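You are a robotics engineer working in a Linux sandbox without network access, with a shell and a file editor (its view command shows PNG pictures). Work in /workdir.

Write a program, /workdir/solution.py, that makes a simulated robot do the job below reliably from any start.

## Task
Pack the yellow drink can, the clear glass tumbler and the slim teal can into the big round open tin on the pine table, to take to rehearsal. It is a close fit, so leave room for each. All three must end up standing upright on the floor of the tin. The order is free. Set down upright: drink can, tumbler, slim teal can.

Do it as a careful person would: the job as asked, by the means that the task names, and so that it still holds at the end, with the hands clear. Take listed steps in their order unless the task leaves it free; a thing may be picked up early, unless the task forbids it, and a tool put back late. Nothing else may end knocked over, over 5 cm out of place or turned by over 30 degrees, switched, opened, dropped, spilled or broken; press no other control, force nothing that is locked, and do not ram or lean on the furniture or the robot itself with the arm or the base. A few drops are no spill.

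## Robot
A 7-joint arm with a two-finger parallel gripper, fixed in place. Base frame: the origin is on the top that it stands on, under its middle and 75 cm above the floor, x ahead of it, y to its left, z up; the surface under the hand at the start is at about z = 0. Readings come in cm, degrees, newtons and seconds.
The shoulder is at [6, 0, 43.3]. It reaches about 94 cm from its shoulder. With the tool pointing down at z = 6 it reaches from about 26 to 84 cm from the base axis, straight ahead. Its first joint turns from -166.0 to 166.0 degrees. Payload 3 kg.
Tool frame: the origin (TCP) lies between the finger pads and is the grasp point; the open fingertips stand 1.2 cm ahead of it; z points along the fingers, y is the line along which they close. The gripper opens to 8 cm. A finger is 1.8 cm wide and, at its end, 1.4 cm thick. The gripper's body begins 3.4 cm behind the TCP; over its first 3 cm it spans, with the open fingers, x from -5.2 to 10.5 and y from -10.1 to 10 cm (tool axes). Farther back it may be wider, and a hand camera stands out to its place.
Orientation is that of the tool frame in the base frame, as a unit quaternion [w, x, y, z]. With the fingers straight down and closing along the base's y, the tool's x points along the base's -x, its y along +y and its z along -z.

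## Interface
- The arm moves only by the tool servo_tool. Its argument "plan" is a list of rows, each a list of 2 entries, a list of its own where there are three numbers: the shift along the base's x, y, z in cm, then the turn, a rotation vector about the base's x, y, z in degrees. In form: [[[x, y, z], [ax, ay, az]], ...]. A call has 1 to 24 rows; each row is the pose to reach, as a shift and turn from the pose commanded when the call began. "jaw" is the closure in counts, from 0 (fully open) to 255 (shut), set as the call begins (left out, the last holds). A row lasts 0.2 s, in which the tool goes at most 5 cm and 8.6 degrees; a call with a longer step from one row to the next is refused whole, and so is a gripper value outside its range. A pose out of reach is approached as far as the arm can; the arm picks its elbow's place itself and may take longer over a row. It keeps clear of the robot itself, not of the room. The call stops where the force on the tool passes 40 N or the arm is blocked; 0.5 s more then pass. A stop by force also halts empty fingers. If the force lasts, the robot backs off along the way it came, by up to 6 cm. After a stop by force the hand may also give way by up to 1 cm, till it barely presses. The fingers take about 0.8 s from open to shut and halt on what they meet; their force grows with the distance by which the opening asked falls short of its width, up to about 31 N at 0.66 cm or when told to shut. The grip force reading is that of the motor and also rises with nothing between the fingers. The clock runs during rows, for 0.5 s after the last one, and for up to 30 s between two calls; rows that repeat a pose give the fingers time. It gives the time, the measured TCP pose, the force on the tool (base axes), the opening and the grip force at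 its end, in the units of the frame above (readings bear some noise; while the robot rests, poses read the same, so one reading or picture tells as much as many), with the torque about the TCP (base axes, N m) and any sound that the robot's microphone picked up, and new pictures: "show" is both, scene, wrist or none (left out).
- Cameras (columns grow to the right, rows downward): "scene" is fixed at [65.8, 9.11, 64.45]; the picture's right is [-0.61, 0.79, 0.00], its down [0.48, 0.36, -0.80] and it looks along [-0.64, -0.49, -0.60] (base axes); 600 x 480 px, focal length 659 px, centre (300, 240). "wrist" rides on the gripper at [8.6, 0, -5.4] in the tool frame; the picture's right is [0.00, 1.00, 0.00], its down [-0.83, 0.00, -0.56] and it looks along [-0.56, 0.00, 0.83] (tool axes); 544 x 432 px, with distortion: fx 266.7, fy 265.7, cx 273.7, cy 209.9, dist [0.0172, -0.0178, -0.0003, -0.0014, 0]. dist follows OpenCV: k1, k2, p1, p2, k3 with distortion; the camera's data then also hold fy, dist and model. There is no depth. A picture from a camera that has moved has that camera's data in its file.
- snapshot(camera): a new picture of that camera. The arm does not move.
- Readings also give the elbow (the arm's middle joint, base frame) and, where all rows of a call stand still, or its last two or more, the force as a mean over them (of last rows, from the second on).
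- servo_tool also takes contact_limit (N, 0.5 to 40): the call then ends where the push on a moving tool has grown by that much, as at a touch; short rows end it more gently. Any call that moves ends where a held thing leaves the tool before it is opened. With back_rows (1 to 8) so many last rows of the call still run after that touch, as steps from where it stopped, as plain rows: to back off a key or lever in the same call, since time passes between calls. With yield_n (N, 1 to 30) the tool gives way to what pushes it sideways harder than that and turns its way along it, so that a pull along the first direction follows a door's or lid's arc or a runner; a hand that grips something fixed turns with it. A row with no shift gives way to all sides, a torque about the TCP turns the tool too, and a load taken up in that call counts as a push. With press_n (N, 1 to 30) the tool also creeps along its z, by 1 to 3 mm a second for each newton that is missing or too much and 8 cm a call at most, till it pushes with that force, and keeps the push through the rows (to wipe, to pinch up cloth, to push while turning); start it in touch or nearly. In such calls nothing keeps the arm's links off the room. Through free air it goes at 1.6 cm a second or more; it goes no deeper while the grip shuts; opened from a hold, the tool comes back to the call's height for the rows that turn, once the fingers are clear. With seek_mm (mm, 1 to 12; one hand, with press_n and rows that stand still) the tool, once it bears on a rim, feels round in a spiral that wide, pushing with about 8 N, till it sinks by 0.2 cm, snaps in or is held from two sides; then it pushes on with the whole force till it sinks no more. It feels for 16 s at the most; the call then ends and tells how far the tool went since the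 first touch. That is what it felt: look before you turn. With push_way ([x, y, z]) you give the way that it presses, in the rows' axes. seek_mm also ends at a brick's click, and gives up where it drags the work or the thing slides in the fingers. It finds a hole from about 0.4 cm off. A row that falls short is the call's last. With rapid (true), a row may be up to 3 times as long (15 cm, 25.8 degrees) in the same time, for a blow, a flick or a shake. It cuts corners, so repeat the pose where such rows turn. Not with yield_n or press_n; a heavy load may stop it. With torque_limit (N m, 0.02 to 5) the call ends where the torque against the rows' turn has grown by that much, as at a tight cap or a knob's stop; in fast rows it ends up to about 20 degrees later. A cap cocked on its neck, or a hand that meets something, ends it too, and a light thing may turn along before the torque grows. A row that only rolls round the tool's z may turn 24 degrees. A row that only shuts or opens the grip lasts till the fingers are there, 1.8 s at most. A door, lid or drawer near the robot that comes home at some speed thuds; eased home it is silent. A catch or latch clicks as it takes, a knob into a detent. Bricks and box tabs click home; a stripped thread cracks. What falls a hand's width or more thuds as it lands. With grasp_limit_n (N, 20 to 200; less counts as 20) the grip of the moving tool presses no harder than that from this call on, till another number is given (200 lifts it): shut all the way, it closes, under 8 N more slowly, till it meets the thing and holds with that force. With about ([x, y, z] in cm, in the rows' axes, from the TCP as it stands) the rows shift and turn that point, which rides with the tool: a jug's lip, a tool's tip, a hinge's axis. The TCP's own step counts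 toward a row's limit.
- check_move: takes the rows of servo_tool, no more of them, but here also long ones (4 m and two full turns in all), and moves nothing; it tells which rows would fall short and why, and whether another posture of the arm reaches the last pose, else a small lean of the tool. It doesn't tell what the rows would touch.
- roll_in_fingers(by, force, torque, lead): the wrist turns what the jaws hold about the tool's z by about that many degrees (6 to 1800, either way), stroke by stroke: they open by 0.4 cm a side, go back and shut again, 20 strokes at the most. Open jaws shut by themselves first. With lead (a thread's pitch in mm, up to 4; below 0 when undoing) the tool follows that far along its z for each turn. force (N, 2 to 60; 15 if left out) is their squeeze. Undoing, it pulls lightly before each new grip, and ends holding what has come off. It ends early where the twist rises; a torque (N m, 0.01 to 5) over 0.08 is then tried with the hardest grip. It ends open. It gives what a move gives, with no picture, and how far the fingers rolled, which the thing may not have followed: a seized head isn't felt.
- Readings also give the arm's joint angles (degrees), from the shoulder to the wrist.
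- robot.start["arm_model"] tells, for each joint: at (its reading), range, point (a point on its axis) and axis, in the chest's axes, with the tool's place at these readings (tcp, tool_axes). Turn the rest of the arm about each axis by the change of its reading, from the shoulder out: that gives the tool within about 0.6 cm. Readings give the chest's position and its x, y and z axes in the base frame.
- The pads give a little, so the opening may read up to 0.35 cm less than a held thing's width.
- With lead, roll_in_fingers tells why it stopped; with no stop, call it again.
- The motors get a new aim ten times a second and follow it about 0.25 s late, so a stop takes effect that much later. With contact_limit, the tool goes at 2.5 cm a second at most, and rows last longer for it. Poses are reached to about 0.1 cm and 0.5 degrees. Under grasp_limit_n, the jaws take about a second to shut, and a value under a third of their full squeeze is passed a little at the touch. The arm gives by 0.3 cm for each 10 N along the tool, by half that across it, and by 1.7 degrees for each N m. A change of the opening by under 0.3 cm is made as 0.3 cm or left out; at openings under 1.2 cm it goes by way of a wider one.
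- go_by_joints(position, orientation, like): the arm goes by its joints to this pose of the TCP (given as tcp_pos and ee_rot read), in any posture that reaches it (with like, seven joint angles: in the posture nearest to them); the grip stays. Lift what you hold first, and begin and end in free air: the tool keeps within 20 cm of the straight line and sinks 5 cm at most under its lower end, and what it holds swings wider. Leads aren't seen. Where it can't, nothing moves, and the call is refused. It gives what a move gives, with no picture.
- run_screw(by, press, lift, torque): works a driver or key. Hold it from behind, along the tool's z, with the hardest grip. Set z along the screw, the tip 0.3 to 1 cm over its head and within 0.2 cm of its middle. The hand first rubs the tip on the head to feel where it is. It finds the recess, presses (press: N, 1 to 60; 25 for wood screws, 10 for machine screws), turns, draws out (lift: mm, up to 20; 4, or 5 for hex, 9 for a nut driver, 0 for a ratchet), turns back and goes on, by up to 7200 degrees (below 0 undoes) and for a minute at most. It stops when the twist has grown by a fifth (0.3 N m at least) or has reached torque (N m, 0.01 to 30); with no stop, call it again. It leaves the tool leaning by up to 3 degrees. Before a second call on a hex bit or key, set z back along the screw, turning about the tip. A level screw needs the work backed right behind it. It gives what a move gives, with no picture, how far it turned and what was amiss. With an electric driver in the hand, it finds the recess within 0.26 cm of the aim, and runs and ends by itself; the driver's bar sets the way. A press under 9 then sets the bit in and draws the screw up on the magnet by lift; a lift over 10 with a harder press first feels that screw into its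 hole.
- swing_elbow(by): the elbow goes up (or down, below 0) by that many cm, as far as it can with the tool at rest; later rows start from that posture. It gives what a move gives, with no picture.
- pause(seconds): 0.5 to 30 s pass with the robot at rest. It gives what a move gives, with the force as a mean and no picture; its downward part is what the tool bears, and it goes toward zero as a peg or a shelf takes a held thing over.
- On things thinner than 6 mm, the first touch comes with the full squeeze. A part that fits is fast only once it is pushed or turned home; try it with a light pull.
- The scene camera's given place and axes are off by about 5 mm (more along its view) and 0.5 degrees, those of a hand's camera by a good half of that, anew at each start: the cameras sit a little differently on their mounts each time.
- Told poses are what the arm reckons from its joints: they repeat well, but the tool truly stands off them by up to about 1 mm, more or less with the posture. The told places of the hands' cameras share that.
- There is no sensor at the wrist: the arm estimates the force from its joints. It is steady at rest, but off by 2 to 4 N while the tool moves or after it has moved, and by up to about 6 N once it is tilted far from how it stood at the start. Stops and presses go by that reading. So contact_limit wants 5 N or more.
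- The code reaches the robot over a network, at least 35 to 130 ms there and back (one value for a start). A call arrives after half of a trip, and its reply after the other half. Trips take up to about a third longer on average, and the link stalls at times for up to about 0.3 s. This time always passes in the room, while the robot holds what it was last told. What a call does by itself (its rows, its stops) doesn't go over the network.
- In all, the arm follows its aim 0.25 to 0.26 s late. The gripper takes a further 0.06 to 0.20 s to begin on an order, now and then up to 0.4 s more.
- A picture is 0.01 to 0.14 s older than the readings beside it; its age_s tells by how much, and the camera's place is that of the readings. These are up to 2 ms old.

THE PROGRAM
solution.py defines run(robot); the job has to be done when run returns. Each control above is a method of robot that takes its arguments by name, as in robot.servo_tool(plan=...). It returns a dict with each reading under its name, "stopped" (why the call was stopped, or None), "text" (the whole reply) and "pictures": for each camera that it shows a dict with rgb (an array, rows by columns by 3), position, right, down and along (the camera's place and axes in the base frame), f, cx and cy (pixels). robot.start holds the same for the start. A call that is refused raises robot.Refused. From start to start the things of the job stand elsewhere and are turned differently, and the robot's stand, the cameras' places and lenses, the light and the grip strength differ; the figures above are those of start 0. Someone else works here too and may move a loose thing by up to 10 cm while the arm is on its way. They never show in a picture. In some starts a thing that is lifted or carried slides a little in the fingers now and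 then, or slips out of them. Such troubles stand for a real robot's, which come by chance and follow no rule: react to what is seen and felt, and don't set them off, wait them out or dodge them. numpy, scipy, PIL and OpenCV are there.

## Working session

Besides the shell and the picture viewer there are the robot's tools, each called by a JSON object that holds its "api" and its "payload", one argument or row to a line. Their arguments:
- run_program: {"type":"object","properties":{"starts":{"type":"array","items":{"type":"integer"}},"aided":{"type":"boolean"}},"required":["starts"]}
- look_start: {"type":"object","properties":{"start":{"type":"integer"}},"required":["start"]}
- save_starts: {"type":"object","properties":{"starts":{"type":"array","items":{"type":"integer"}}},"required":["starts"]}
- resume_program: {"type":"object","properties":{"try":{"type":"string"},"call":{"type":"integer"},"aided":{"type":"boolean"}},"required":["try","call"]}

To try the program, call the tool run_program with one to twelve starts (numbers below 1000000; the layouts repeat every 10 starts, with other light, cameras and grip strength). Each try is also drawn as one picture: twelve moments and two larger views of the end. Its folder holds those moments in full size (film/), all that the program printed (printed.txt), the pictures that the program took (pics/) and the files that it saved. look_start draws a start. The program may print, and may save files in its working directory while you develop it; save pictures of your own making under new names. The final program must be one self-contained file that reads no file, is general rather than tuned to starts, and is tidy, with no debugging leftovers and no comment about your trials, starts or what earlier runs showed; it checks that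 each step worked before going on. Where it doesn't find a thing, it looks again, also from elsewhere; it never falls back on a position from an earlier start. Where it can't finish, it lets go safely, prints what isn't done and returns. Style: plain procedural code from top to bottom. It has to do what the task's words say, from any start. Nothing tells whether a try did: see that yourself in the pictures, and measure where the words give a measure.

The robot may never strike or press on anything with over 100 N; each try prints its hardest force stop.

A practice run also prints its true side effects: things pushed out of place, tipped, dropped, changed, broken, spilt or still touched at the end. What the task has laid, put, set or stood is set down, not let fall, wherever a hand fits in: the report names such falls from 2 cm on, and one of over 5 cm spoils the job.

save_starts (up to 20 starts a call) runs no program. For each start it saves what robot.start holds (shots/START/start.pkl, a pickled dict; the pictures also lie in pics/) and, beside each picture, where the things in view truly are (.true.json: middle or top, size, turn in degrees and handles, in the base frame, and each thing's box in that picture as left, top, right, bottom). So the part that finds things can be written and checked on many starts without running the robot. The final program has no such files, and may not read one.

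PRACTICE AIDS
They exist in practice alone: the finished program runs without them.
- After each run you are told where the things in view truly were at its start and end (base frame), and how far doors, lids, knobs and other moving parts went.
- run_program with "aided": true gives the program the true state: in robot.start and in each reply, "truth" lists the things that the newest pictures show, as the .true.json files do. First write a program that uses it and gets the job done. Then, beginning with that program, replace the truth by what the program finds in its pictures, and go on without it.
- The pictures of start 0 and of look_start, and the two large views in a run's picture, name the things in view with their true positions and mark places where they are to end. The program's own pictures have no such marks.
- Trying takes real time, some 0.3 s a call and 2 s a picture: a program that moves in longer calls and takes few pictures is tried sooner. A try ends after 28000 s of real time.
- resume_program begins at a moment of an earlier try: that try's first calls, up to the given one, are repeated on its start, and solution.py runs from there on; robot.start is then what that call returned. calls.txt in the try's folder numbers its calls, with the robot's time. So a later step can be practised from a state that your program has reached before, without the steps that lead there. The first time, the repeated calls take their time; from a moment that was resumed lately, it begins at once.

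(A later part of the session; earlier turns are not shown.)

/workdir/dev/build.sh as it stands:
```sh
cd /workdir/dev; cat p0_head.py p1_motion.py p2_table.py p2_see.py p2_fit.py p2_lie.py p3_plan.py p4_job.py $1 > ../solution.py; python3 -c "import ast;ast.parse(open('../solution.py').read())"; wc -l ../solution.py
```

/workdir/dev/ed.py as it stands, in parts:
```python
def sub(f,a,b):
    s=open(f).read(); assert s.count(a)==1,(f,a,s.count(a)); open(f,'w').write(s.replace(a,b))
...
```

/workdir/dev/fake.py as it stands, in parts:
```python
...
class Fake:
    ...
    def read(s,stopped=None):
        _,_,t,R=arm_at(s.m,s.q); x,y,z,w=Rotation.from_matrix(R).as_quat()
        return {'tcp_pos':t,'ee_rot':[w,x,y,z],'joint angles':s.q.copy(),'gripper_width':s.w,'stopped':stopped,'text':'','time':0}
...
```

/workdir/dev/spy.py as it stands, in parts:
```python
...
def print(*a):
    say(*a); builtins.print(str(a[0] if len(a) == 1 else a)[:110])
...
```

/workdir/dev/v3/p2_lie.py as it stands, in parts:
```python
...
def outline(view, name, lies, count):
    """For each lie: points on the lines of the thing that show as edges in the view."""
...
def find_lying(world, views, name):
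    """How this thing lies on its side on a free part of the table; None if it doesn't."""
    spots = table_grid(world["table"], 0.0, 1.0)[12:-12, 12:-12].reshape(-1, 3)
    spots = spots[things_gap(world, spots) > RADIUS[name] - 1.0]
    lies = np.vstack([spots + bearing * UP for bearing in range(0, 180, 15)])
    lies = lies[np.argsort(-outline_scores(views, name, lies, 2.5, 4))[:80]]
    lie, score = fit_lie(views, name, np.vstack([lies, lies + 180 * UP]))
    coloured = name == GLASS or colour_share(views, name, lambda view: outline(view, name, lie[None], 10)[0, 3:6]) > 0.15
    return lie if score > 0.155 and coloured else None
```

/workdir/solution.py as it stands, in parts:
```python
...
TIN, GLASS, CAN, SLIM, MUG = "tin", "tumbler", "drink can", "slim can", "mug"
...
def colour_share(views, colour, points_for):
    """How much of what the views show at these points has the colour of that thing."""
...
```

```bash
cd /workdir/dev && python3 - <<'EOF'
from ed import *
sub('p2_lie.py','''    coloured = name == GLASS or colour_share(views, name, lambda view: outline(view, name, lie[None], 10)[0, 3:6]) > 0.15
    return lie if score > 0.155 and coloured else None
''','''    if name != GLASS and colour_share(views, name, lambda view: outline(view, name, lie[None], 10)[0, 3:6]) < 0.15:
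        return None
    return lie if score > 0.155 else None
''')
s=open('p3_plan.py').read().rstrip('\n')+'\n\n\n'; open('p3_plan.py','w').write(s)
EOF
sh build.sh; awk 'length>120' ../solution.py; grep -n -B3 "^# ---" ../solution.py | grep -v "^--$" | cut -c1-90; sed -n '/^def lying_load/,/^# ---.*finding/p' ../solution.py; cp ../solution.py cand_v3.py
```

```text
1254 ../solution.py
54-    """A step did not work out."""
55-
56-
57:# ---------------------------------------------------------------- geometry
253-    return True
254-
255-
256:# ---------------------------------------------------------------- moving
419-        world["reading"] = world["robot"].swing_elbow(by=10)
420-
421-
422:# ---------------------------------------------------------------- seeing
711-    return lie if score > 0.155 else None
712-
713-
714:# ---------------------------------------------------------------- choosing grips and 
956-    return roomy_first(world, name, paths, hand)
957-
958-
959:# ---------------------------------------------------------------- finding the things
1042-    return (place + places[name]) / 2 if np.linalg.norm(place - places[name]) < 0.5 e
1043-
1044-
1045:# ---------------------------------------------------------------- the steps
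def lying_load(name, lie, pose):
    (middle,), (axis,) = lying_axis(name, lie[None])
    return load_from(name, pose, middle + axis * HEIGHT[name] / 2, axis)


def tightness(world, name, path, hand):
    """The cost of taking a lying thing at the path's first pose and going on along it; NO_WAY if that won't fit."""
    swept = np.vstack([drawn_back(path[0], 5), path])
    if not in_range(swept).all():
        return NO_WAY
    gap = min(clearance(world, swept, hand, but=[name]).min(), in_base(swept, hand)[..., 2].min() + 0.3)
    room = clearance(world, path, load_points(lying_load(name, world["lying"][name], path[0])), but=[name])
    if gap < 0.4 or (room < np.minimum(np.maximum.accumulate(room), 0.6) - 0.3).any():
        return NO_WAY
    return 6 * shortfall(gap, 2.0) ** 2 + shortfall(72 - wrist_distance(swept).max(), 4)


def roomy_first(world, name, paths, hand):
    """Of these costs and paths for a lying thing, those that fit, the best first."""
    rated = [(cost, tightness(world, name, path, hand), path) for cost, path in paths]
    return best_first((cost + tight, path) for cost, tight, path in rated if tight < NO_WAY)


def righting_path(name, lie, grip, twist):
    """Poses that raise a lying thing about its middle, with its foot just off the table; the grip is on the thing."""
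    heights, radii = np.transpose(RINGS[name])
    path = []
    for share in np.linspace(0, 1, 7):
        tilt = np.radians(90 - TAPER[name]) * (1 - share)
        turn = Rotation.from_euler("ZY", [np.radians(lie[2] + twist * share**2), tilt])
        z = np.max(radii * np.sin(tilt) + (HEIGHT[name] / 2 - heights) * np.cos(tilt)) + 0.3 + 0.3 * share
        path.append(pose_from(np.r_[lie[:2], z] + turn.apply(grip[:3]), turn * Rotation.from_matrix(axes_of(grip)),
                              path[-1][3] if path else azimuth(lie) + np.mean(YAW_RANGE)))


def righting_options(world, name):
    """Costs and paths that take a lying thing near its top and stand it up, the best first."""
    sides, leans = ((1, -1), (-30, -35, -41)) if name == GLASS else ((0,), (-35, -45, -55, -65, 65, 75))
    paths = []
    for lean, side, spin, twist in itertools.product(leans, sides, SPINS, (0, -50, 50, -100, 100)):
        grip = grip_pose(name, np.zeros(2), HEIGHT[name] / 2, spin + 180 * (lean > 0), lean, side)
        paths.append((abs(lean + 42) / 80 + abs(spin) / 60 + abs(twist) / 80,
                      righting_path(name, world["lying"][name], grip, twist)))
    return roomy_first(world, name, paths, hand_points(OPENING[name]))


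def pose_across(position, bearing, spin, lean):
    """The pose that closes across this bearing, spun about it and leaning along it."""
    turn = Rotation.from_euler("ZXY", [bearing, spin, lean + 180], degrees=True)
    return pose_from(position, turn, azimuth(position) + np.mean(YAW_RANGE))


def handy_lies(world, name):
    """Costs and lies on free spots near by, from which this lying thing could be stood up; the best first."""
    lie, found = world["lying"][name], []
    spots = [(cost, spot) for cost, spot in free_spots(world, lie[:2]) if 5 < np.linalg.norm(spot - lie[:2]) < 35]
    for (cost, spot), twist in itertools.product(spots[:40:5], (0, -45, 45, -90, 90)):
        goal = np.r_[spot, lie[2] + twist]
        costs = [own for own, path in righting_options({**world, "lying": {**world["lying"], name: goal}}, name)
                 if np.all(np.abs(path[:, 3] - azimuth(spot) - np.mean(YAW_RANGE)) < 125)]
        if costs:
            found.append((cost + costs[0] + abs(twist) / 90 + 8 / len(costs), goal))
    return best_first(found)[:12]


def dragging_path(lie, grip, goal):
    """Poses that draw a thing from one lie to another, just off the table."""
    path = [grip]
    for share in np.linspace(0, 1, 9):
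        angle = (goal[2] - lie[2]) * share**2
        offset = (grip[:2] - lie[:2]) @ heading([angle, angle + 90]).T
        path.append(np.r_[lie[:2] + share * (goal - lie)[:2] + offset, grip[2:] + [0.4, angle, 0, 0]])


def dragging_options(world, name):
    """Costs and paths that take a lying thing from above and draw it to a better lie, the best first."""
    lie, hand, grips = world["lying"][name], hand_points(8.0), []
    (middle,), (axis,) = lying_axis(name, lie[None])
    offsets = (HEIGHT[name] / 2 - 1.8) * np.array((0, -1) if name == GLASS else (0, -1, 1))
    for offset, flip, spin, lean in itertools.product(offsets, (0, 180), SPINS, (0, -12, 12, -22, 22)):
        short = (middle[2] + 2.3 * np.sin(np.radians(abs(lean)))) / np.cos(np.radians(lean)) + 0.3 - PALM
        grip = drawn_back(pose_across(middle + offset * axis, lie[2] + flip, spin, lean), max(short, 0.2))
        if short < 0.9 and tightness(world, name, grip[None], hand) < NO_WAY:
            grips.append((short + abs(offset) / 8, grip))
    paths = [(cost + own, dragging_path(lie, grip, goal))
             for cost, goal in (handy_lies(world, name) if grips else []) for own, grip in grips]
    return roomy_first(world, name, paths, hand)


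def pushing_options(world, name):
    """Costs and paths on which the shut fingers push a lying thing lengthwise, the best first."""
    lie, hand, paths = world["lying"][name], hand_points(0.0), []
    for way, flip, lean, rise, reach in itertools.product(heading([lie[2], lie[2] + 180]).T, (0, 90, 180, 270),
                                                          (0, -15, 15, -30, 30), (0.0, 1.0, 2.0), (14, 9)):
        behind = lie[:2] - way * (HEIGHT[name] / 2 + 2.8)
        start = pose_across(np.r_[behind, RADIUS[name] + rise], lie[2] + flip, 0, lean)
        if clearance(world, start, hand)[0] > 0.4 and edge_gap(world["table"], lie[:2] + reach * way) > 8:
            paths.append((abs(lean) / 40 + rise / 4 + flip % 180 / 200 - reach / 10,
                          start + np.linspace(0, np.r_[reach * way, 0, 0, 0, 0], 7)))
    return roomy_first(world, name, paths, hand)


# ---------------------------------------------------------------- finding the things
```

{"api": "run_program", "payload": {
  "starts": [1010,1011,1012,1013,1014,1015,1016,1017,1018,1019]
}}

```text
start 1010: the program ran to its end; ended at 203 s after 144 calls; force stops 0; side effects: none; picture: runs/043_start1010/film.png
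truly, at the start (base frame, cm): drink can middle [13.9, -17.2, 5.8], turned -47.0 degrees; cookie tin top [6.4, -34.9, 0.4], turned 161.0 degrees; tumbler middle [37.5, -33.4, 4.6], turned -43.0 degrees; slim can middle [28.1, -49.4, 6.7], turned 50.0 degrees
truly, at the end (base frame, cm): drink can middle [10.7, -34.8, 6.2], turned 27.0 degrees; tumbler middle [2.8, -33.1, 5.0], turned -19.0 degrees; slim can middle [5.8, -40.1, 7.1], turned -4.0 degrees; tin of toffees middle [6.4, -34.9, 3.8], turned 161.0 degrees
Trying again: the tumbler is no longer where it was

start 1011: the program ran to its end; ended at 206 s after 151 calls; force stops 0; side effects: none; picture: runs/043_start1011/film.png
truly, at the start (base frame, cm): drink can middle [53.7, 38.2, 5.8], turned -130.0 degrees; cookie tin top [43.1, 22.2, 0.4], turned 143.0 degrees; tumbler middle [41.2, 49.3, 4.6], turned 47.0 degrees; slim can middle [76.2, 43.7, 6.7], turned 47.0 degrees; tin of toffees middle [43.1, 22.2, 3.8], turned 143.0 degrees
truly, at the end (base frame, cm): drink can middle [38.7, 23.6, 6.2], turned 152.0 degrees; tumbler middle [45.6, 19.3, 5.0], turned 20.0 degrees; slim can middle [44.8, 26.7, 7.1], turned -8.0 degrees; tin of toffees middle [43.1, 22.2, 3.8], turned 143.0 degrees
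Trying again: the slim can slipped out

start 1012: the program ran to its end; ended at 201 s after 146 calls; force stops 0; side effects: none; picture: runs/043_start1012/film.png
truly, at the start (base frame, cm): drink can middle [41.1, 35.4, 5.8], turned -68.0 degrees; cookie tin top [52.4, 8.3, 0.4], turned -14.0 degrees; tumbler middle [33.7, 20.2, 4.6], turned -143.0 degrees; slim can middle [74.9, 44.7, 6.7], turned -138.0 degrees; tin of toffees middle [52.4, 8.3, 3.8], turned -14.0 degrees
truly, at the end (base frame, cm): drink can middle [48.9, 5.3, 6.2], turned -91.0 degrees; tumbler middle [56.1, 9.1, 5.0], turned -146.0 degrees; slim can middle [49.2, 12.3, 7.1], turned 160.0 degrees; tin of toffees middle [52.4, 8.3, 3.8], turned -14.0 degrees
Trying again: the tumbler is no longer where it was

start 1013: the program ran to its end; ended at 167 s after 114 calls; force stops 0; side effects: none; picture: runs/043_start1013/film.png
truly, at the start (base frame, cm): drink can middle [22.1, 8.1, 5.8], turned 31.0 degrees; cookie tin top [56.1, 11.0, 0.4], turned 25.0 degrees; tumbler middle [31.2, 20.4, 4.6], turned 45.0 degrees; slim can middle [39.4, 27.6, 6.7], turned 47.0 degrees; tin of toffees middle [56.1, 11.0, 3.8], turned 25.0 degrees
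truly, at the end (base frame, cm): drink can middle [51.5, 11.0, 6.2], turned 172.0 degrees; tumbler middle [59.3, 9.1, 5.0], turned -74.0 degrees; slim can middle [56.3, 16.0, 7.1], turned 70.0 degrees; tin of toffees middle [56.1, 11.0, 3.8], turned 25.0 degrees

start 1014: the program ran to its end; ended at 257 s after 194 calls; force stops 0; side effects: none; picture: runs/043_start1014/film.png
truly, at the start (base frame, cm): drink can middle [46.9, 54.0, 5.8], turned -17.0 degrees; cookie tin top [57.1, 30.9, 0.4], turned -166.0 degrees; tumbler middle [55.6, 60.1, 4.6], turned -138.0 degrees; slim can middle [70.4, 45.0, 6.7], turned -41.0 degrees
truly, at the end (base frame, cm): drink can middle [52.6, 29.4, 6.2], turned -73.0 degrees; tumbler middle [60.8, 30.4, 5.0], turned 60.0 degrees; slim can middle [55.5, 36.0, 7.1], turned 5.0 degrees
Trying again: the drink can slipped out
Trying again: the drink can slipped out

start 1015: the program ran to its end; ended at 165 s after 115 calls; force stops 0; side effects: none; picture: runs/043_start1015/film.png
truly, at the start (base frame, cm): drink can middle [25.1, 35.4, 5.8], turned -33.0 degrees; cookie tin top [36.1, 7.7, 0.4], turned 98.0 degrees; tumbler middle [47.8, 54.8, 4.6], turned -132.0 degrees; slim can middle [70.3, 56.1, 6.7], turned -45.0 degrees
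truly, at the end (base frame, cm): drink can middle [31.5, 7.6, 6.2], turned -109.0 degrees; cookie tin top [36.1, 7.7, 0.4], turned 98.0 degrees; tumbler middle [39.6, 5.9, 5.0], turned 156.0 degrees; slim can middle [36.4, 12.8, 7.1], turned 177.0 degrees; tin of toffees middle [36.1, 7.7, 3.8], turned 98.0 degrees

start 1016: the program ran to its end; ended at 246 s after 185 calls; force stops 0; side effects: none; picture: runs/043_start1016/film.png
truly, at the start (base frame, cm): drink can middle [32.9, 29.6, 5.8], turned -45.0 degrees; cookie tin top [48.9, 20.2, 0.4], turned -133.0 degrees; tumbler middle [45.0, 49.3, 4.6], turned -45.0 degrees; slim can middle [80.2, 43.4, 6.7], turned 59.0 degrees; tin of toffees middle [48.9, 20.2, 3.8], turned -133.0 degrees; lid middle [16.3, -16.3, 0.9], turned -45.0 degrees
truly, at the end (base frame, cm): drink can middle [45.5, 23.0, 6.2], turned 23.0 degrees; tumbler middle [50.3, 16.6, 5.0], turned -73.0 degrees; slim can middle [52.4, 23.7, 7.1], turned -103.0 degrees; tin of toffees middle [48.9, 20.2, 3.8], turned -133.0 degrees
Trying again: the drink can is no longer where it was
Trying again: the drink can slipped out

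start 1017: the program ran to its end; ended at 158 s after 112 calls; force stops 0; side effects: none; picture: runs/043_start1017/film.png
truly, at the start (base frame, cm): drink can middle [21.4, 32.5, 5.8], turned -140.0 degrees; cookie tin top [45.9, 27.9, 0.4], turned 113.0 degrees; tumbler middle [40.4, 50.1, 4.6], turned 126.0 degrees; slim can middle [64.2, 43.0, 6.7], turned -45.0 degrees; tin of toffees middle [45.9, 27.9, 3.8], turned 113.0 degrees
truly, at the end (base frame, cm): drink can middle [42.3, 24.8, 6.2], turned 176.0 degrees; tumbler middle [49.6, 28.8, 5.0], turned 105.0 degrees; slim can middle [42.8, 32.0, 7.1], turned 19.0 degrees; tin of toffees middle [45.9, 27.9, 3.8], turned 113.0 degrees

start 1018: the program ran to its end; ended at 194 s after 144 calls; force stops 0; side effects: none; picture: runs/043_start1018/film.png
truly, at the start (base frame, cm): drink can middle [41.7, 50.4, 5.8], turned -162.0 degrees; cookie tin top [42.5, 13.9, 0.4], turned 74.0 degrees; tumbler middle [48.0, 35.6, 4.6], turned 127.0 degrees; slim can middle [55.1, 28.7, 6.7], turned -45.0 degrees; tin of toffees middle [42.5, 13.9, 3.8], turned 74.0 degrees
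truly, at the end (base frame, cm): drink can middle [39.0, 16.6, 6.2], turned -108.0 degrees; tumbler middle [43.9, 10.5, 5.0], turned 61.0 degrees; slim can middle [45.9, 17.7, 7.1], turned -52.0 degrees; tin of toffees middle [42.5, 13.9, 3.8], turned 74.0 degrees
Trying again: the drink can is no longer where it was

start 1019: the program ran to its end; ended at 200 s after 146 calls; force stops 0; side effects: none; picture: runs/043_start1019/film.png
truly, at the start (base frame, cm): drink can middle [5.4, -16.5, 5.8], turned -27.0 degrees; cookie tin top [11.9, -39.2, 0.4], turned -25.0 degrees; tumbler middle [31.7, -31.9, 4.6], turned 140.0 degrees; slim can middle [41.3, -41.0, 6.7], turned -130.0 degrees
truly, at the end (base frame, cm): drink can middle [15.3, -36.2, 6.2], turned 100.0 degrees; cookie tin top [11.9, -39.2, 0.4], turned -25.0 degrees; tumbler middle [8.1, -39.9, 5.0], turned 118.0 degrees; slim can middle [14.9, -43.3, 7.1], turned -158.0 degrees; tin of toffees middle [11.9, -39.2, 3.8], turned -25.0 degrees
Trying again: the tumbler is no longer where it was
```

```bash
cd /workdir/runs && python3 - <<'EOF'
from PIL import Image
import numpy as np, itertools
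ims=[Image.open(f'043_start{s}/film.png').crop((640,600,1280,1000)).resize((480,300)) for s in range(1010,1020)]
W=Image.new('RGB',(1920,900))
for k,i in enumerate(ims): W.paste(i,((k%4)*480,(k//4)*300))
W.save('/tmp/ends.png')
E={1010:((6.4,-34.9),(10.7,-34.8),(2.8,-33.1),(5.8,-40.1)),1011:((43.1,22.2),(38.7,23.6),(45.6,19.3),(44.8,26.7)),1012:((52.4,8.3),(48.9,5.3),(56.1,9.1),(49.2,12.3)),1013:((56.1,11),(51.5,11),(59.3,9.1),(56.3,16)),1014:((57.1,30.9),(52.6,29.4),(60.8,30.4),(55.5,36)),1015:((36.1,7.7),(31.5,7.6),(39.6,5.9),(36.4,12.8)),1016:((48.9,20.2),(45.5,23),(50.3,16.6),(52.4,23.7)),1017:((45.9,27.9),(42.3,24.8),(49.6,28.8),(42.8,32)),1018:((42.5,13.9),(39,16.6),(43.9,10.5),(45.9,17.7)),1019:((11.9,-39.2),(15.3,-36.2),(8.1,-39.9),(14.9,-43.3))}
R=(3.3,3.95,2.65)
for s,e in E.items():
    e=np.array(e); print(s,'to wall',[round(8.75-R[k]-np.linalg.norm(e[k+1]-e[0]),1) for k in range(3)],'between',[round(np.linalg.norm(e[a+1]-e[b+1])-R[a]-R[b],1) for a,b in itertools.combinations(range(3),2)])
EOF
```

```text
1010 to wall [np.float64(1.1), np.float64(0.8), np.float64(0.9)] between [np.float64(0.8), np.float64(1.3), np.float64(1.0)]
1011 to wall [np.float64(0.8), np.float64(1.0), np.float64(1.3)] between [np.float64(0.9), np.float64(0.9), np.float64(0.8)]
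1012 to wall [np.float64(0.8), np.float64(1.0), np.float64(1.0)] between [np.float64(0.9), np.float64(1.1), np.float64(1.0)]
1013 to wall [np.float64(0.8), np.float64(1.1), np.float64(1.1)] between [np.float64(0.8), np.float64(1.0), np.float64(0.9)]
1014 to wall [np.float64(0.7), np.float64(1.1), np.float64(0.8)] between [np.float64(1.0), np.float64(1.3), np.float64(1.1)]
1015 to wall [np.float64(0.8), np.float64(0.9), np.float64(1.0)] between [np.float64(1.0), np.float64(1.2), np.float64(1.0)]
1016 to wall [np.float64(1.0), np.float64(0.9), np.float64(1.2)] between [np.float64(0.7), np.float64(1.0), np.float64(0.8)]
1017 to wall [np.float64(0.7), np.float64(1.0), np.float64(1.0)] between [np.float64(1.1), np.float64(1.3), np.float64(0.9)]
1018 to wall [np.float64(1.0), np.float64(1.1), np.float64(1.0)] between [np.float64(0.6), np.float64(1.0), np.float64(0.9)]
1019 to wall [np.float64(0.9), np.float64(0.9), np.float64(1.0)] between [np.float64(0.8), np.float64(1.2), np.float64(1.0)]
```

View /tmp/ends.png

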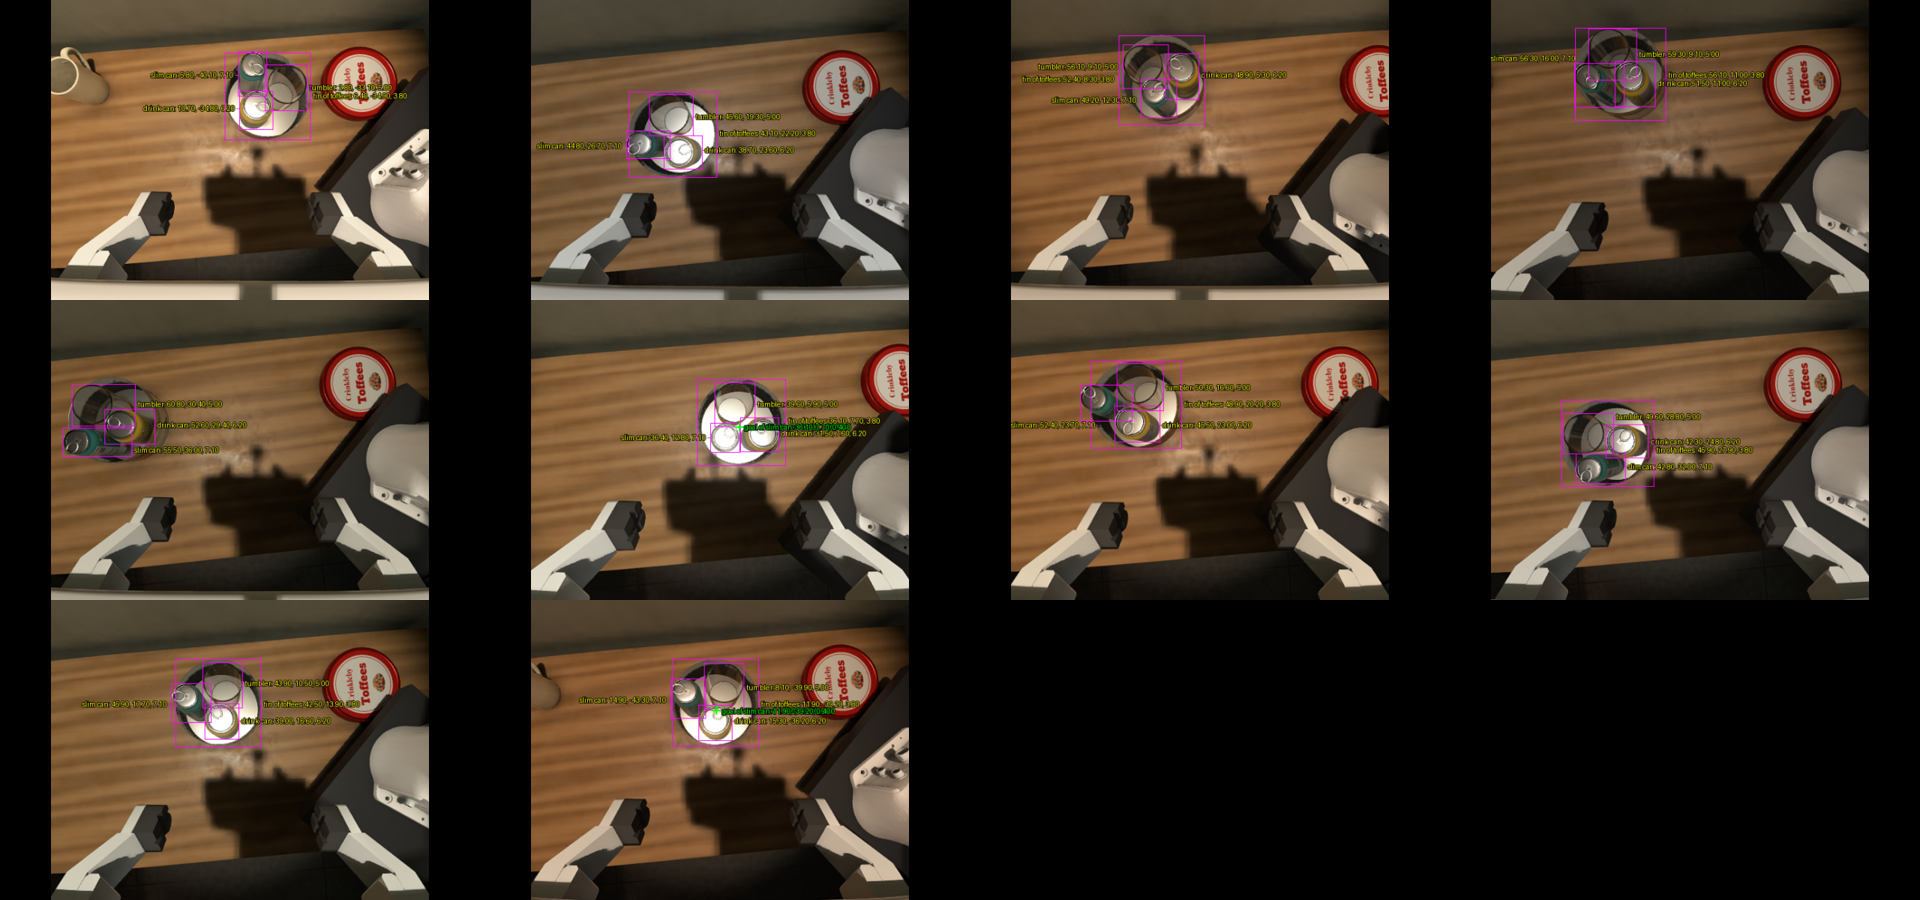

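{"api": "run_program", "payload": {
  "starts": [2020,2131,2242,2353,2464,2575,2686,2797,2808,2919,3027,3133]
}}

```text
start 2020: the program ran to its end; ended at 219 s after 152 calls; force stops 0; side effects: none; picture: runs/044_start2020/film.png
truly, at the start (base frame, cm): drink can middle [13.9, -17.2, 5.8], turned -47.0 degrees; cookie tin top [6.4, -34.9, 0.4], turned 161.0 degrees; tumbler middle [37.5, -33.4, 4.6], turned -43.0 degrees; slim can middle [28.2, -49.4, 6.7], turned 50.0 degrees; tin of toffees middle [6.4, -34.9, 3.8], turned 161.0 degrees; lid middle [-12.7, -19.8, 0.9], turned -135.0 degrees
truly, at the end (base frame, cm): drink can middle [10.7, -34.7, 6.2], turned 25.0 degrees; tumbler middle [2.9, -33.1, 5.0], turned -52.0 degrees; slim can middle [6.1, -40.1, 7.1], turned -9.0 degrees; tin of toffees middle [6.4, -34.9, 3.8], turned 161.0 degrees
Trying again: the slim can slipped out

start 2131: the program ran to its end; ended at 277 s after 198 calls; force stops 0; side effects: none; picture: runs/044_start2131/film.png
truly, at the start (base frame, cm): drink can middle [53.7, 38.2, 5.8], turned -130.0 degrees; cookie tin top [43.1, 22.2, 0.4], turned 143.0 degrees; tumbler middle [41.2, 49.3, 4.6], turned 47.0 degrees; slim can middle [76.2, 43.7, 6.7], turned 47.0 degrees; tin of toffees middle [43.1, 22.2, 3.8], turned 143.0 degrees; lid middle [19.8, -12.7, 0.9], turned -45.0 degrees
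truly, at the end (base frame, cm): drink can middle [38.7, 23.7, 6.2], turned 152.0 degrees; tumbler middle [45.6, 19.3, 5.0], turned 19.0 degrees; slim can middle [44.8, 26.8, 7.1], turned -48.0 degrees; tin of toffees middle [43.1, 22.2, 3.8], turned 143.0 degrees
Trying again: stopped in row 8: the held thing left the tool; the commanded pose is now the measured one
Trying again: the slim can slipped out
Trying again: the slim can slipped out

start 2242: the program ran to its end; ended at 275 s after 188 calls; force stops 0; side effects: none; picture: runs/044_start2242/film.png
truly, at the start (base frame, cm): drink can middle [41.1, 35.4, 5.8], turned -68.0 degrees; cookie tin top [52.4, 8.3, 0.4], turned -14.0 degrees; tumbler middle [33.7, 20.2, 4.6], turned -143.0 degrees; slim can middle [74.9, 44.7, 6.7], turned -138.0 degrees; tin of toffees middle [52.4, 8.3, 3.8], turned -14.0 degrees
truly, at the end (base frame, cm): drink can middle [53.3, 12.8, 6.2], turned -53.0 degrees; tumbler middle [53.6, 4.7, 5.0], turned 171.0 degrees; slim can middle [47.2, 9.3, 7.1], turned 29.0 degrees; tin of toffees middle [52.4, 8.3, 3.8], turned -14.0 degrees
Trying again: the slim can slipped out
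Trying again: the slim can slipped out

start 2353: the program ran to its end; ended at 212 s after 148 calls; force stops 0; side effects: none; picture: runs/044_start2353/film.png
truly, at the start (base frame, cm): drink can middle [22.1, 8.1, 5.8], turned 30.0 degrees; cookie tin top [56.1, 11.0, 0.4], turned 25.0 degrees; tumbler middle [31.3, 20.4, 4.6], turned 45.0 degrees; slim can middle [39.5, 27.6, 6.7], turned 47.0 degrees; tin of toffees middle [56.1, 11.0, 3.8], turned 25.0 degrees; lid middle [23.3, -16.3, 0.9], turned -45.0 degrees
truly, at the end (base frame, cm): drink can middle [55.2, 15.4, 6.2], turned 101.0 degrees; tumbler middle [58.6, 8.0, 5.0], turned -6.0 degrees; slim can middle [50.9, 9.8, 7.1], turned 4.0 degrees; tin of toffees middle [56.1, 11.0, 3.8], turned 25.0 degrees
Trying again: the tumbler is no longer where it was

start 2464: the program ran to its end; ended at 272 s after 186 calls; force stops 0; side effects: none; picture: runs/044_start2464/film.png
truly, at the start (base frame, cm): drink can middle [46.9, 54.0, 5.8], turned -17.0 degrees; cookie tin top [57.1, 30.9, 0.4], turned -165.0 degrees; tumbler middle [55.6, 60.1, 4.6], turned -138.0 degrees; slim can middle [70.4, 45.0, 6.7], turned -41.0 degrees; tin of toffees middle [57.1, 30.9, 3.8], turned -165.0 degrees
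truly, at the end (base frame, cm): drink can middle [52.7, 29.4, 6.2], turned -74.0 degrees; tumbler middle [60.8, 30.3, 5.0], turned 75.0 degrees; slim can middle [55.6, 35.9, 7.1], turned 5.0 degrees
Trying again: the tumbler is no longer where it was
Trying again: the drink can slipped out

start 2575: the program ran to its end; ended at 260 s after 192 calls; force stops 0; side effects: none; picture: runs/044_start2575/film.png
truly, at the start (base frame, cm): drink can middle [25.1, 35.4, 5.8], turned -33.0 degrees; cookie tin top [36.1, 7.7, 0.4], turned 98.0 degrees; tumbler middle [47.8, 54.8, 4.6], turned -132.0 degrees; slim can middle [70.3, 56.1, 6.7], turned -45.0 degrees; tin of toffees middle [36.1, 7.7, 3.8], turned 98.0 degrees
truly, at the end (base frame, cm): drink can middle [31.6, 7.6, 6.2], turned -108.0 degrees; cookie tin top [36.1, 7.7, 0.4], turned 98.0 degrees; tumbler middle [39.6, 5.9, 5.0], turned 155.0 degrees; slim can middle [36.3, 12.7, 7.1], turned -100.0 degrees; tin of toffees middle [36.1, 7.7, 3.8], turned 98.0 degrees
Trying again: the slim can slipped out
Trying again: the slim can slipped out

start 2686: the program ran to its end; ended at 202 s after 144 calls; force stops 0; side effects: none; picture: runs/044_start2686/film.png
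truly, at the start (base frame, cm): drink can middle [32.9, 29.6, 5.8], turned -45.0 degrees; cookie tin top [48.9, 20.2, 0.4], turned -133.0 degrees; tumbler middle [45.0, 49.3, 4.6], turned -45.0 degrees; slim can middle [80.2, 43.4, 6.7], turned 59.0 degrees; tin of toffees middle [48.9, 20.2, 3.8], turned -133.0 degrees
truly, at the end (base frame, cm): drink can middle [45.5, 22.9, 6.2], turned 28.0 degrees; tumbler middle [50.4, 16.7, 5.0], turned -74.0 degrees; slim can middle [52.4, 24.1, 7.1], turned -100.0 degrees; tin of toffees middle [48.9, 20.2, 3.8], turned -133.0 degrees
Trying again: the drink can is no longer where it was

start 2797: the program ran to its end; ended at 161 s after 111 calls; force stops 0; side effects: none; picture: runs/044_start2797/film.png
truly, at the start (base frame, cm): drink can middle [21.4, 32.5, 5.8], turned -140.0 degrees; cookie tin top [45.9, 27.9, 0.4], turned 113.0 degrees; tumbler middle [40.4, 50.1, 4.6], turned 126.0 degrees; slim can middle [64.2, 43.0, 6.7], turned -45.0 degrees; tin of toffees middle [45.9, 27.9, 3.8], turned 113.0 degrees
truly, at the end (base frame, cm): drink can middle [42.4, 24.8, 6.2], turned 175.0 degrees; tumbler middle [49.7, 29.0, 5.0], turned 108.0 degrees; slim can middle [42.7, 31.9, 7.1], turned 20.0 degrees; tin of toffees middle [45.9, 27.9, 3.8], turned 113.0 degrees

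start 2808: the program ran to its end; ended at 206 s after 144 calls; force stops 0; side effects: none; picture: runs/044_start2808/film.png
truly, at the start (base frame, cm): drink can middle [41.7, 50.4, 5.8], turned -162.0 degrees; cookie tin top [42.5, 13.9, 0.4], turned 74.0 degrees; tumbler middle [48.0, 35.6, 4.6], turned 127.0 degrees; slim can middle [55.1, 28.7, 6.7], turned -45.0 degrees
truly, at the end (base frame, cm): drink can middle [44.6, 17.8, 6.2], turned -177.0 degrees; cookie tin top [42.5, 13.9, 0.4], turned 74.0 degrees; tumbler middle [39.2, 11.8, 5.0], turned 111.0 degrees; slim can middle [46.8, 11.1, 7.1], turned -135.0 degrees; tin of toffees middle [42.5, 13.9, 3.8], turned 74.0 degrees
Trying again: the tumbler is no longer where it was

start 2919: the program ran to its end; ended at 160 s after 113 calls; force stops 0; side effects: none; picture: runs/044_start2919/film.png
truly, at the start (base frame, cm): drink can middle [5.4, -16.5, 5.8], turned -27.0 degrees; cookie tin top [11.9, -39.2, 0.4], turned -25.0 degrees; tumbler middle [31.7, -31.9, 4.6], turned 140.0 degrees; slim can middle [41.3, -41.0, 6.7], turned -130.0 degrees
truly, at the end (base frame, cm): drink can middle [15.2, -36.1, 6.2], turned 100.0 degrees; cookie tin top [11.9, -39.2, 0.4], turned -25.0 degrees; tumbler middle [8.1, -40.0, 5.0], turned 105.0 degrees; slim can middle [15.0, -43.4, 7.1], turned -158.0 degrees; tin of toffees middle [11.9, -39.2, 3.8], turned -25.0 degrees

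start 3027: the program ran to its end; ended at 206 s after 152 calls; force stops 0; side effects: none; picture: runs/044_start3027/film.png
truly, at the start (base frame, cm): drink can middle [21.3, 32.5, 5.8], turned -140.0 degrees; cookie tin top [45.9, 27.9, 0.4], turned 113.0 degrees; tumbler middle [40.4, 50.1, 4.6], turned 126.0 degrees; slim can middle [64.2, 43.0, 6.7], turned -45.0 degrees; tin of toffees middle [45.9, 27.9, 3.8], turned 113.0 degrees
truly, at the end (base frame, cm): drink can middle [42.4, 24.6, 6.2], turned -172.0 degrees; cookie tin top [45.9, 27.9, 0.4], turned 113.0 degrees; tumbler middle [49.5, 29.0, 5.0], turned 108.0 degrees; slim can middle [42.4, 31.7, 7.1], turned 20.0 degrees; tin of toffees middle [45.9, 27.9, 3.8], turned 113.0 degrees
Trying again: the drink can slipped out

start 3133: the program ran to its end; ended at 224 s after 148 calls; force stops 0; side effects: none; picture: runs/044_start3133/film.png
truly, at the start (base frame, cm): drink can middle [22.1, 8.1, 5.8], turned 30.0 degrees; cookie tin top [56.1, 11.0, 0.4], turned 25.0 degrees; tumbler middle [31.3, 20.4, 4.6], turned 45.0 degrees; slim can middle [39.5, 27.6, 6.7], turned 47.0 degrees; lid middle [23.3, -16.3, 0.9], turned -45.0 degrees; tin of toffees middle [56.1, 11.0, 3.8], turned 25.0 degrees
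truly, at the end (base frame, cm): drink can middle [58.2, 14.8, 6.2], turned 73.0 degrees; cookie tin top [56.1, 11.0, 0.4], turned 25.0 degrees; tumbler middle [56.0, 7.2, 5.0], turned -6.0 degrees; slim can middle [51.3, 12.9, 7.1], turned 144.0 degrees; tin of toffees middle [56.1, 11.0, 3.8], turned 25.0 degrees
Trying again: the tumbler is no longer where it was
```

{"api": "run_program", "payload": {
  "starts": [40010,41121,42232,43343,44454,45565,46676,47787,48898,49909,50016,51124]
}}

```text
start 40010: the program ran to its end; ended at 230 s after 171 calls; force stops 0; side effects: none; picture: runs/045_start40010/film.png
truly, at the start (base frame, cm): drink can middle [13.9, -17.2, 5.8], turned -47.0 degrees; cookie tin top [6.4, -34.9, 0.4], turned 161.0 degrees; tumbler middle [37.5, -33.4, 4.6], turned -43.0 degrees; slim can middle [28.2, -49.4, 6.7], turned 50.0 degrees; tin of toffees middle [6.4, -34.9, 3.8], turned 161.0 degrees; mug middle [30.1, -70.8, 4.8], turned -135.0 degrees
truly, at the end (base frame, cm): drink can middle [10.7, -34.8, 6.2], turned -15.0 degrees; cookie tin top [6.4, -34.9, 0.4], turned 161.0 degrees; tumbler middle [2.8, -33.1, 5.0], turned -46.0 degrees; slim can middle [6.1, -39.9, 7.1], turned -4.0 degrees; tin of toffees middle [6.4, -34.9, 3.8], turned 161.0 degrees
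Trying again: the drink can is no longer where it was
Trying again: the drink can is not seen where it was set down

start 41121: the program ran to its end; ended at 165 s after 113 calls; force stops 0; side effects: none; picture: runs/045_start41121/film.png
truly, at the start (base frame, cm): drink can middle [53.7, 38.2, 5.8], turned -130.0 degrees; cookie tin top [43.1, 22.2, 0.4], turned 143.0 degrees; tumbler middle [41.2, 49.3, 4.6], turned 47.0 degrees; slim can middle [76.2, 43.7, 6.7], turned 47.0 degrees; tin of toffees middle [43.1, 22.2, 3.8], turned 143.0 degrees; lid middle [19.8, -12.7, 0.9], turned -45.0 degrees
truly, at the end (base frame, cm): drink can middle [38.6, 23.8, 6.2], turned 152.0 degrees; tumbler middle [45.6, 19.5, 5.0], turned 20.0 degrees; slim can middle [44.9, 27.1, 7.1], turned -90.0 degrees; tin of toffees middle [43.1, 22.2, 3.8], turned 143.0 degrees

start 42232: the program ran to its end; ended at 161 s after 112 calls; force stops 0; side effects: none; picture: runs/045_start42232/film.png
truly, at the start (base frame, cm): drink can middle [41.1, 35.4, 5.8], turned -68.0 degrees; cookie tin top [52.4, 8.3, 0.4], turned -14.0 degrees; tumbler middle [33.7, 20.2, 4.6], turned -143.0 degrees; slim can middle [74.9, 44.7, 6.7], turned -138.0 degrees; tin of toffees middle [52.4, 8.3, 3.8], turned -14.0 degrees
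truly, at the end (base frame, cm): drink can middle [49.0, 5.0, 6.2], turned -76.0 degrees; tumbler middle [56.1, 9.4, 5.0], turned -131.0 degrees; slim can middle [48.9, 12.3, 7.1], turned 139.0 degrees; tin of toffees middle [52.4, 8.3, 3.8], turned -14.0 degrees

start 43343: the program ran to its end; ended at 159 s after 113 calls; force stops 0; side effects: none; picture: runs/045_start43343/film.png
truly, at the start (base frame, cm): drink can middle [22.1, 8.1, 5.8], turned 31.0 degrees; cookie tin top [56.1, 11.0, 0.4], turned 25.0 degrees; tumbler middle [31.2, 20.4, 4.6], turned 45.0 degrees; slim can middle [39.4, 27.6, 6.7], turned 47.0 degrees; tin of toffees middle [56.1, 11.0, 3.8], turned 25.0 degrees; mug middle [86.5, 33.8, 4.8], turned -45.0 degrees
truly, at the end (base frame, cm): drink can middle [58.2, 14.8, 6.2], turned 55.0 degrees; tumbler middle [55.9, 7.2, 5.0], turned 9.0 degrees; slim can middle [51.1, 13.3, 7.1], turned -37.0 degrees; tin of toffees middle [56.1, 11.0, 3.8], turned 25.0 degrees

start 44454: the program ran to its end; ended at 156 s after 112 calls; force stops 0; side effects: none; picture: runs/045_start44454/film.png
truly, at the start (base frame, cm): drink can middle [46.9, 54.0, 5.8], turned -17.0 degrees; cookie tin top [57.1, 30.9, 0.4], turned -166.0 degrees; tumbler middle [55.6, 60.1, 4.6], turned -138.0 degrees; slim can middle [70.4, 45.0, 6.7], turned -41.0 degrees; tin of toffees middle [57.1, 30.9, 3.8], turned -166.0 degrees
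truly, at the end (base frame, cm): drink can middle [56.2, 35.4, 6.2], turned 10.0 degrees; tumbler middle [55.8, 27.3, 5.0], turned 60.0 degrees; slim can middle [62.3, 31.5, 7.1], turned -92.0 degrees

start 45565: the program ran to its end; ended at 168 s after 115 calls; force stops 0; side effects: none; picture: runs/045_start45565/film.png
truly, at the start (base frame, cm): drink can middle [25.1, 35.4, 5.8], turned -33.0 degrees; cookie tin top [36.1, 7.7, 0.4], turned 98.0 degrees; tumbler middle [47.8, 54.8, 4.6], turned -132.0 degrees; slim can middle [70.3, 56.1, 6.7], turned -45.0 degrees; tin of toffees middle [36.1, 7.7, 3.8], turned 98.0 degrees
truly, at the end (base frame, cm): drink can middle [31.6, 7.5, 6.2], turned -111.0 degrees; cookie tin top [36.1, 7.7, 0.4], turned 98.0 degrees; tumbler middle [39.7, 5.9, 5.0], turned 156.0 degrees; slim can middle [36.5, 12.6, 7.1], turned 174.0 degrees; tin of toffees middle [36.1, 7.7, 3.8], turned 98.0 degrees

start 46676: the program ran to its end; ended at 164 s after 112 calls; force stops 0; side effects: none; picture: runs/045_start46676/film.png
truly, at the start (base frame, cm): drink can middle [32.9, 29.6, 5.8], turned -45.0 degrees; cookie tin top [48.9, 20.2, 0.4], turned -133.0 degrees; tumbler middle [45.0, 49.3, 4.6], turned -45.0 degrees; slim can middle [80.2, 43.4, 6.7], turned 59.0 degrees; tin of toffees middle [48.9, 20.2, 3.8], turned -133.0 degrees
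truly, at the end (base frame, cm): drink can middle [45.4, 22.8, 6.2], turned 27.0 degrees; tumbler middle [50.4, 16.8, 5.0], turned -76.0 degrees; slim can middle [52.5, 23.9, 7.1], turned -103.0 degrees; tin of toffees middle [48.9, 20.2, 3.8], turned -133.0 degrees

start 47787: the program ran to its end; ended at 167 s after 112 calls; force stops 0; side effects: none; picture: runs/045_start47787/film.png
truly, at the start (base frame, cm): drink can middle [21.4, 32.5, 5.8], turned -140.0 degrees; cookie tin top [45.9, 27.9, 0.4], turned 113.0 degrees; tumbler middle [40.4, 50.1, 4.6], turned 126.0 degrees; slim can middle [64.2, 43.0, 6.7], turned -45.0 degrees; tin of toffees middle [45.9, 27.9, 3.8], turned 113.0 degrees
truly, at the end (base frame, cm): drink can middle [42.2, 24.8, 6.2], turned 175.0 degrees; tumbler middle [49.5, 28.9, 5.0], turned 106.0 degrees; slim can middle [42.5, 31.9, 7.1], turned 20.0 degrees; tin of toffees middle [45.9, 27.9, 3.8], turned 113.0 degrees

start 48898: the program ran to its end; ended at 209 s after 143 calls; force stops 0; side effects: none; picture: runs/045_start48898/film.png
truly, at the start (base frame, cm): drink can middle [41.7, 50.4, 5.8], turned -162.0 degrees; cookie tin top [42.5, 13.9, 0.4], turned 74.0 degrees; tumbler middle [48.0, 35.6, 4.6], turned 127.0 degrees; slim can middle [55.1, 28.7, 6.7], turned -45.0 degrees; tin of toffees middle [42.5, 13.9, 3.8], turned 74.0 degrees
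truly, at the end (base frame, cm): drink can middle [46.0, 10.9, 6.2], turned 84.0 degrees; cookie tin top [42.5, 13.9, 0.4], turned 74.0 degrees; tumbler middle [38.8, 14.6, 5.0], turned 64.0 degrees; slim can middle [45.6, 17.8, 7.1], turned -36.0 degrees; tin of toffees middle [42.5, 13.9, 3.8], turned 74.0 degrees
Trying again: the tumbler is no longer where it was

start 49909: the program ran to its end; ended at 209 s after 146 calls; force stops 0; side effects: none; picture: runs/045_start49909/film.png
truly, at the start (base frame, cm): drink can middle [5.4, -16.5, 5.8], turned -27.0 degrees; cookie tin top [11.9, -39.2, 0.4], turned -25.0 degrees; tumbler middle [31.7, -31.9, 4.6], turned 140.0 degrees; slim can middle [41.3, -41.0, 6.7], turned -130.0 degrees
truly, at the end (base frame, cm): drink can middle [15.1, -36.1, 6.2], turned 100.0 degrees; cookie tin top [11.9, -39.2, 0.4], turned -25.0 degrees; tumbler middle [8.0, -40.0, 5.0], turned 145.0 degrees; slim can middle [14.9, -43.1, 7.1], turned -158.0 degrees; tin of toffees middle [11.9, -39.2, 3.8], turned -25.0 degrees
Trying again: the tumbler is no longer where it was

start 50016: the program ran to its end; ended at 210 s after 144 calls; force stops 0; side effects: none; picture: runs/045_start50016/film.png
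truly, at the start (base frame, cm): drink can middle [33.0, 29.6, 5.8], turned -45.0 degrees; cookie tin top [48.9, 20.2, 0.4], turned -134.0 degrees; tumbler middle [45.0, 49.3, 4.6], turned -45.0 degrees; slim can middle [80.3, 43.3, 6.7], turned 59.0 degrees; tin of toffees middle [48.9, 20.2, 3.8], turned -134.0 degrees
truly, at the end (base frame, cm): drink can middle [45.5, 23.2, 6.2], turned 27.0 degrees; cookie tin top [48.9, 20.2, 0.4], turned -134.0 degrees; tumbler middle [50.1, 16.8, 5.0], turned -75.0 degrees; slim can middle [52.3, 23.9, 7.1], turned -106.0 degrees; tin of toffees middle [48.9, 20.2, 3.8], turned -134.0 degrees
Trying again: the tumbler is no longer where it was

start 51124: the program ran to its end; ended at 211 s after 145 calls; force stops 0; side effects: none; picture: runs/045_start51124/film.png
truly, at the start (base frame, cm): drink can middle [46.9, 54.0, 5.8], turned -17.0 degrees; cookie tin top [57.1, 30.9, 0.4], turned -165.0 degrees; tumbler middle [55.6, 60.1, 4.6], turned -138.0 degrees; slim can middle [70.4, 45.0, 6.7], turned -41.0 degrees
truly, at the end (base frame, cm): drink can middle [52.7, 29.3, 6.2], turned -68.0 degrees; tumbler middle [60.8, 30.4, 5.0], turned 129.0 degrees; slim can middle [55.6, 35.9, 7.1], turned 5.0 degrees
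Trying again: the tumbler is no longer where it was
```

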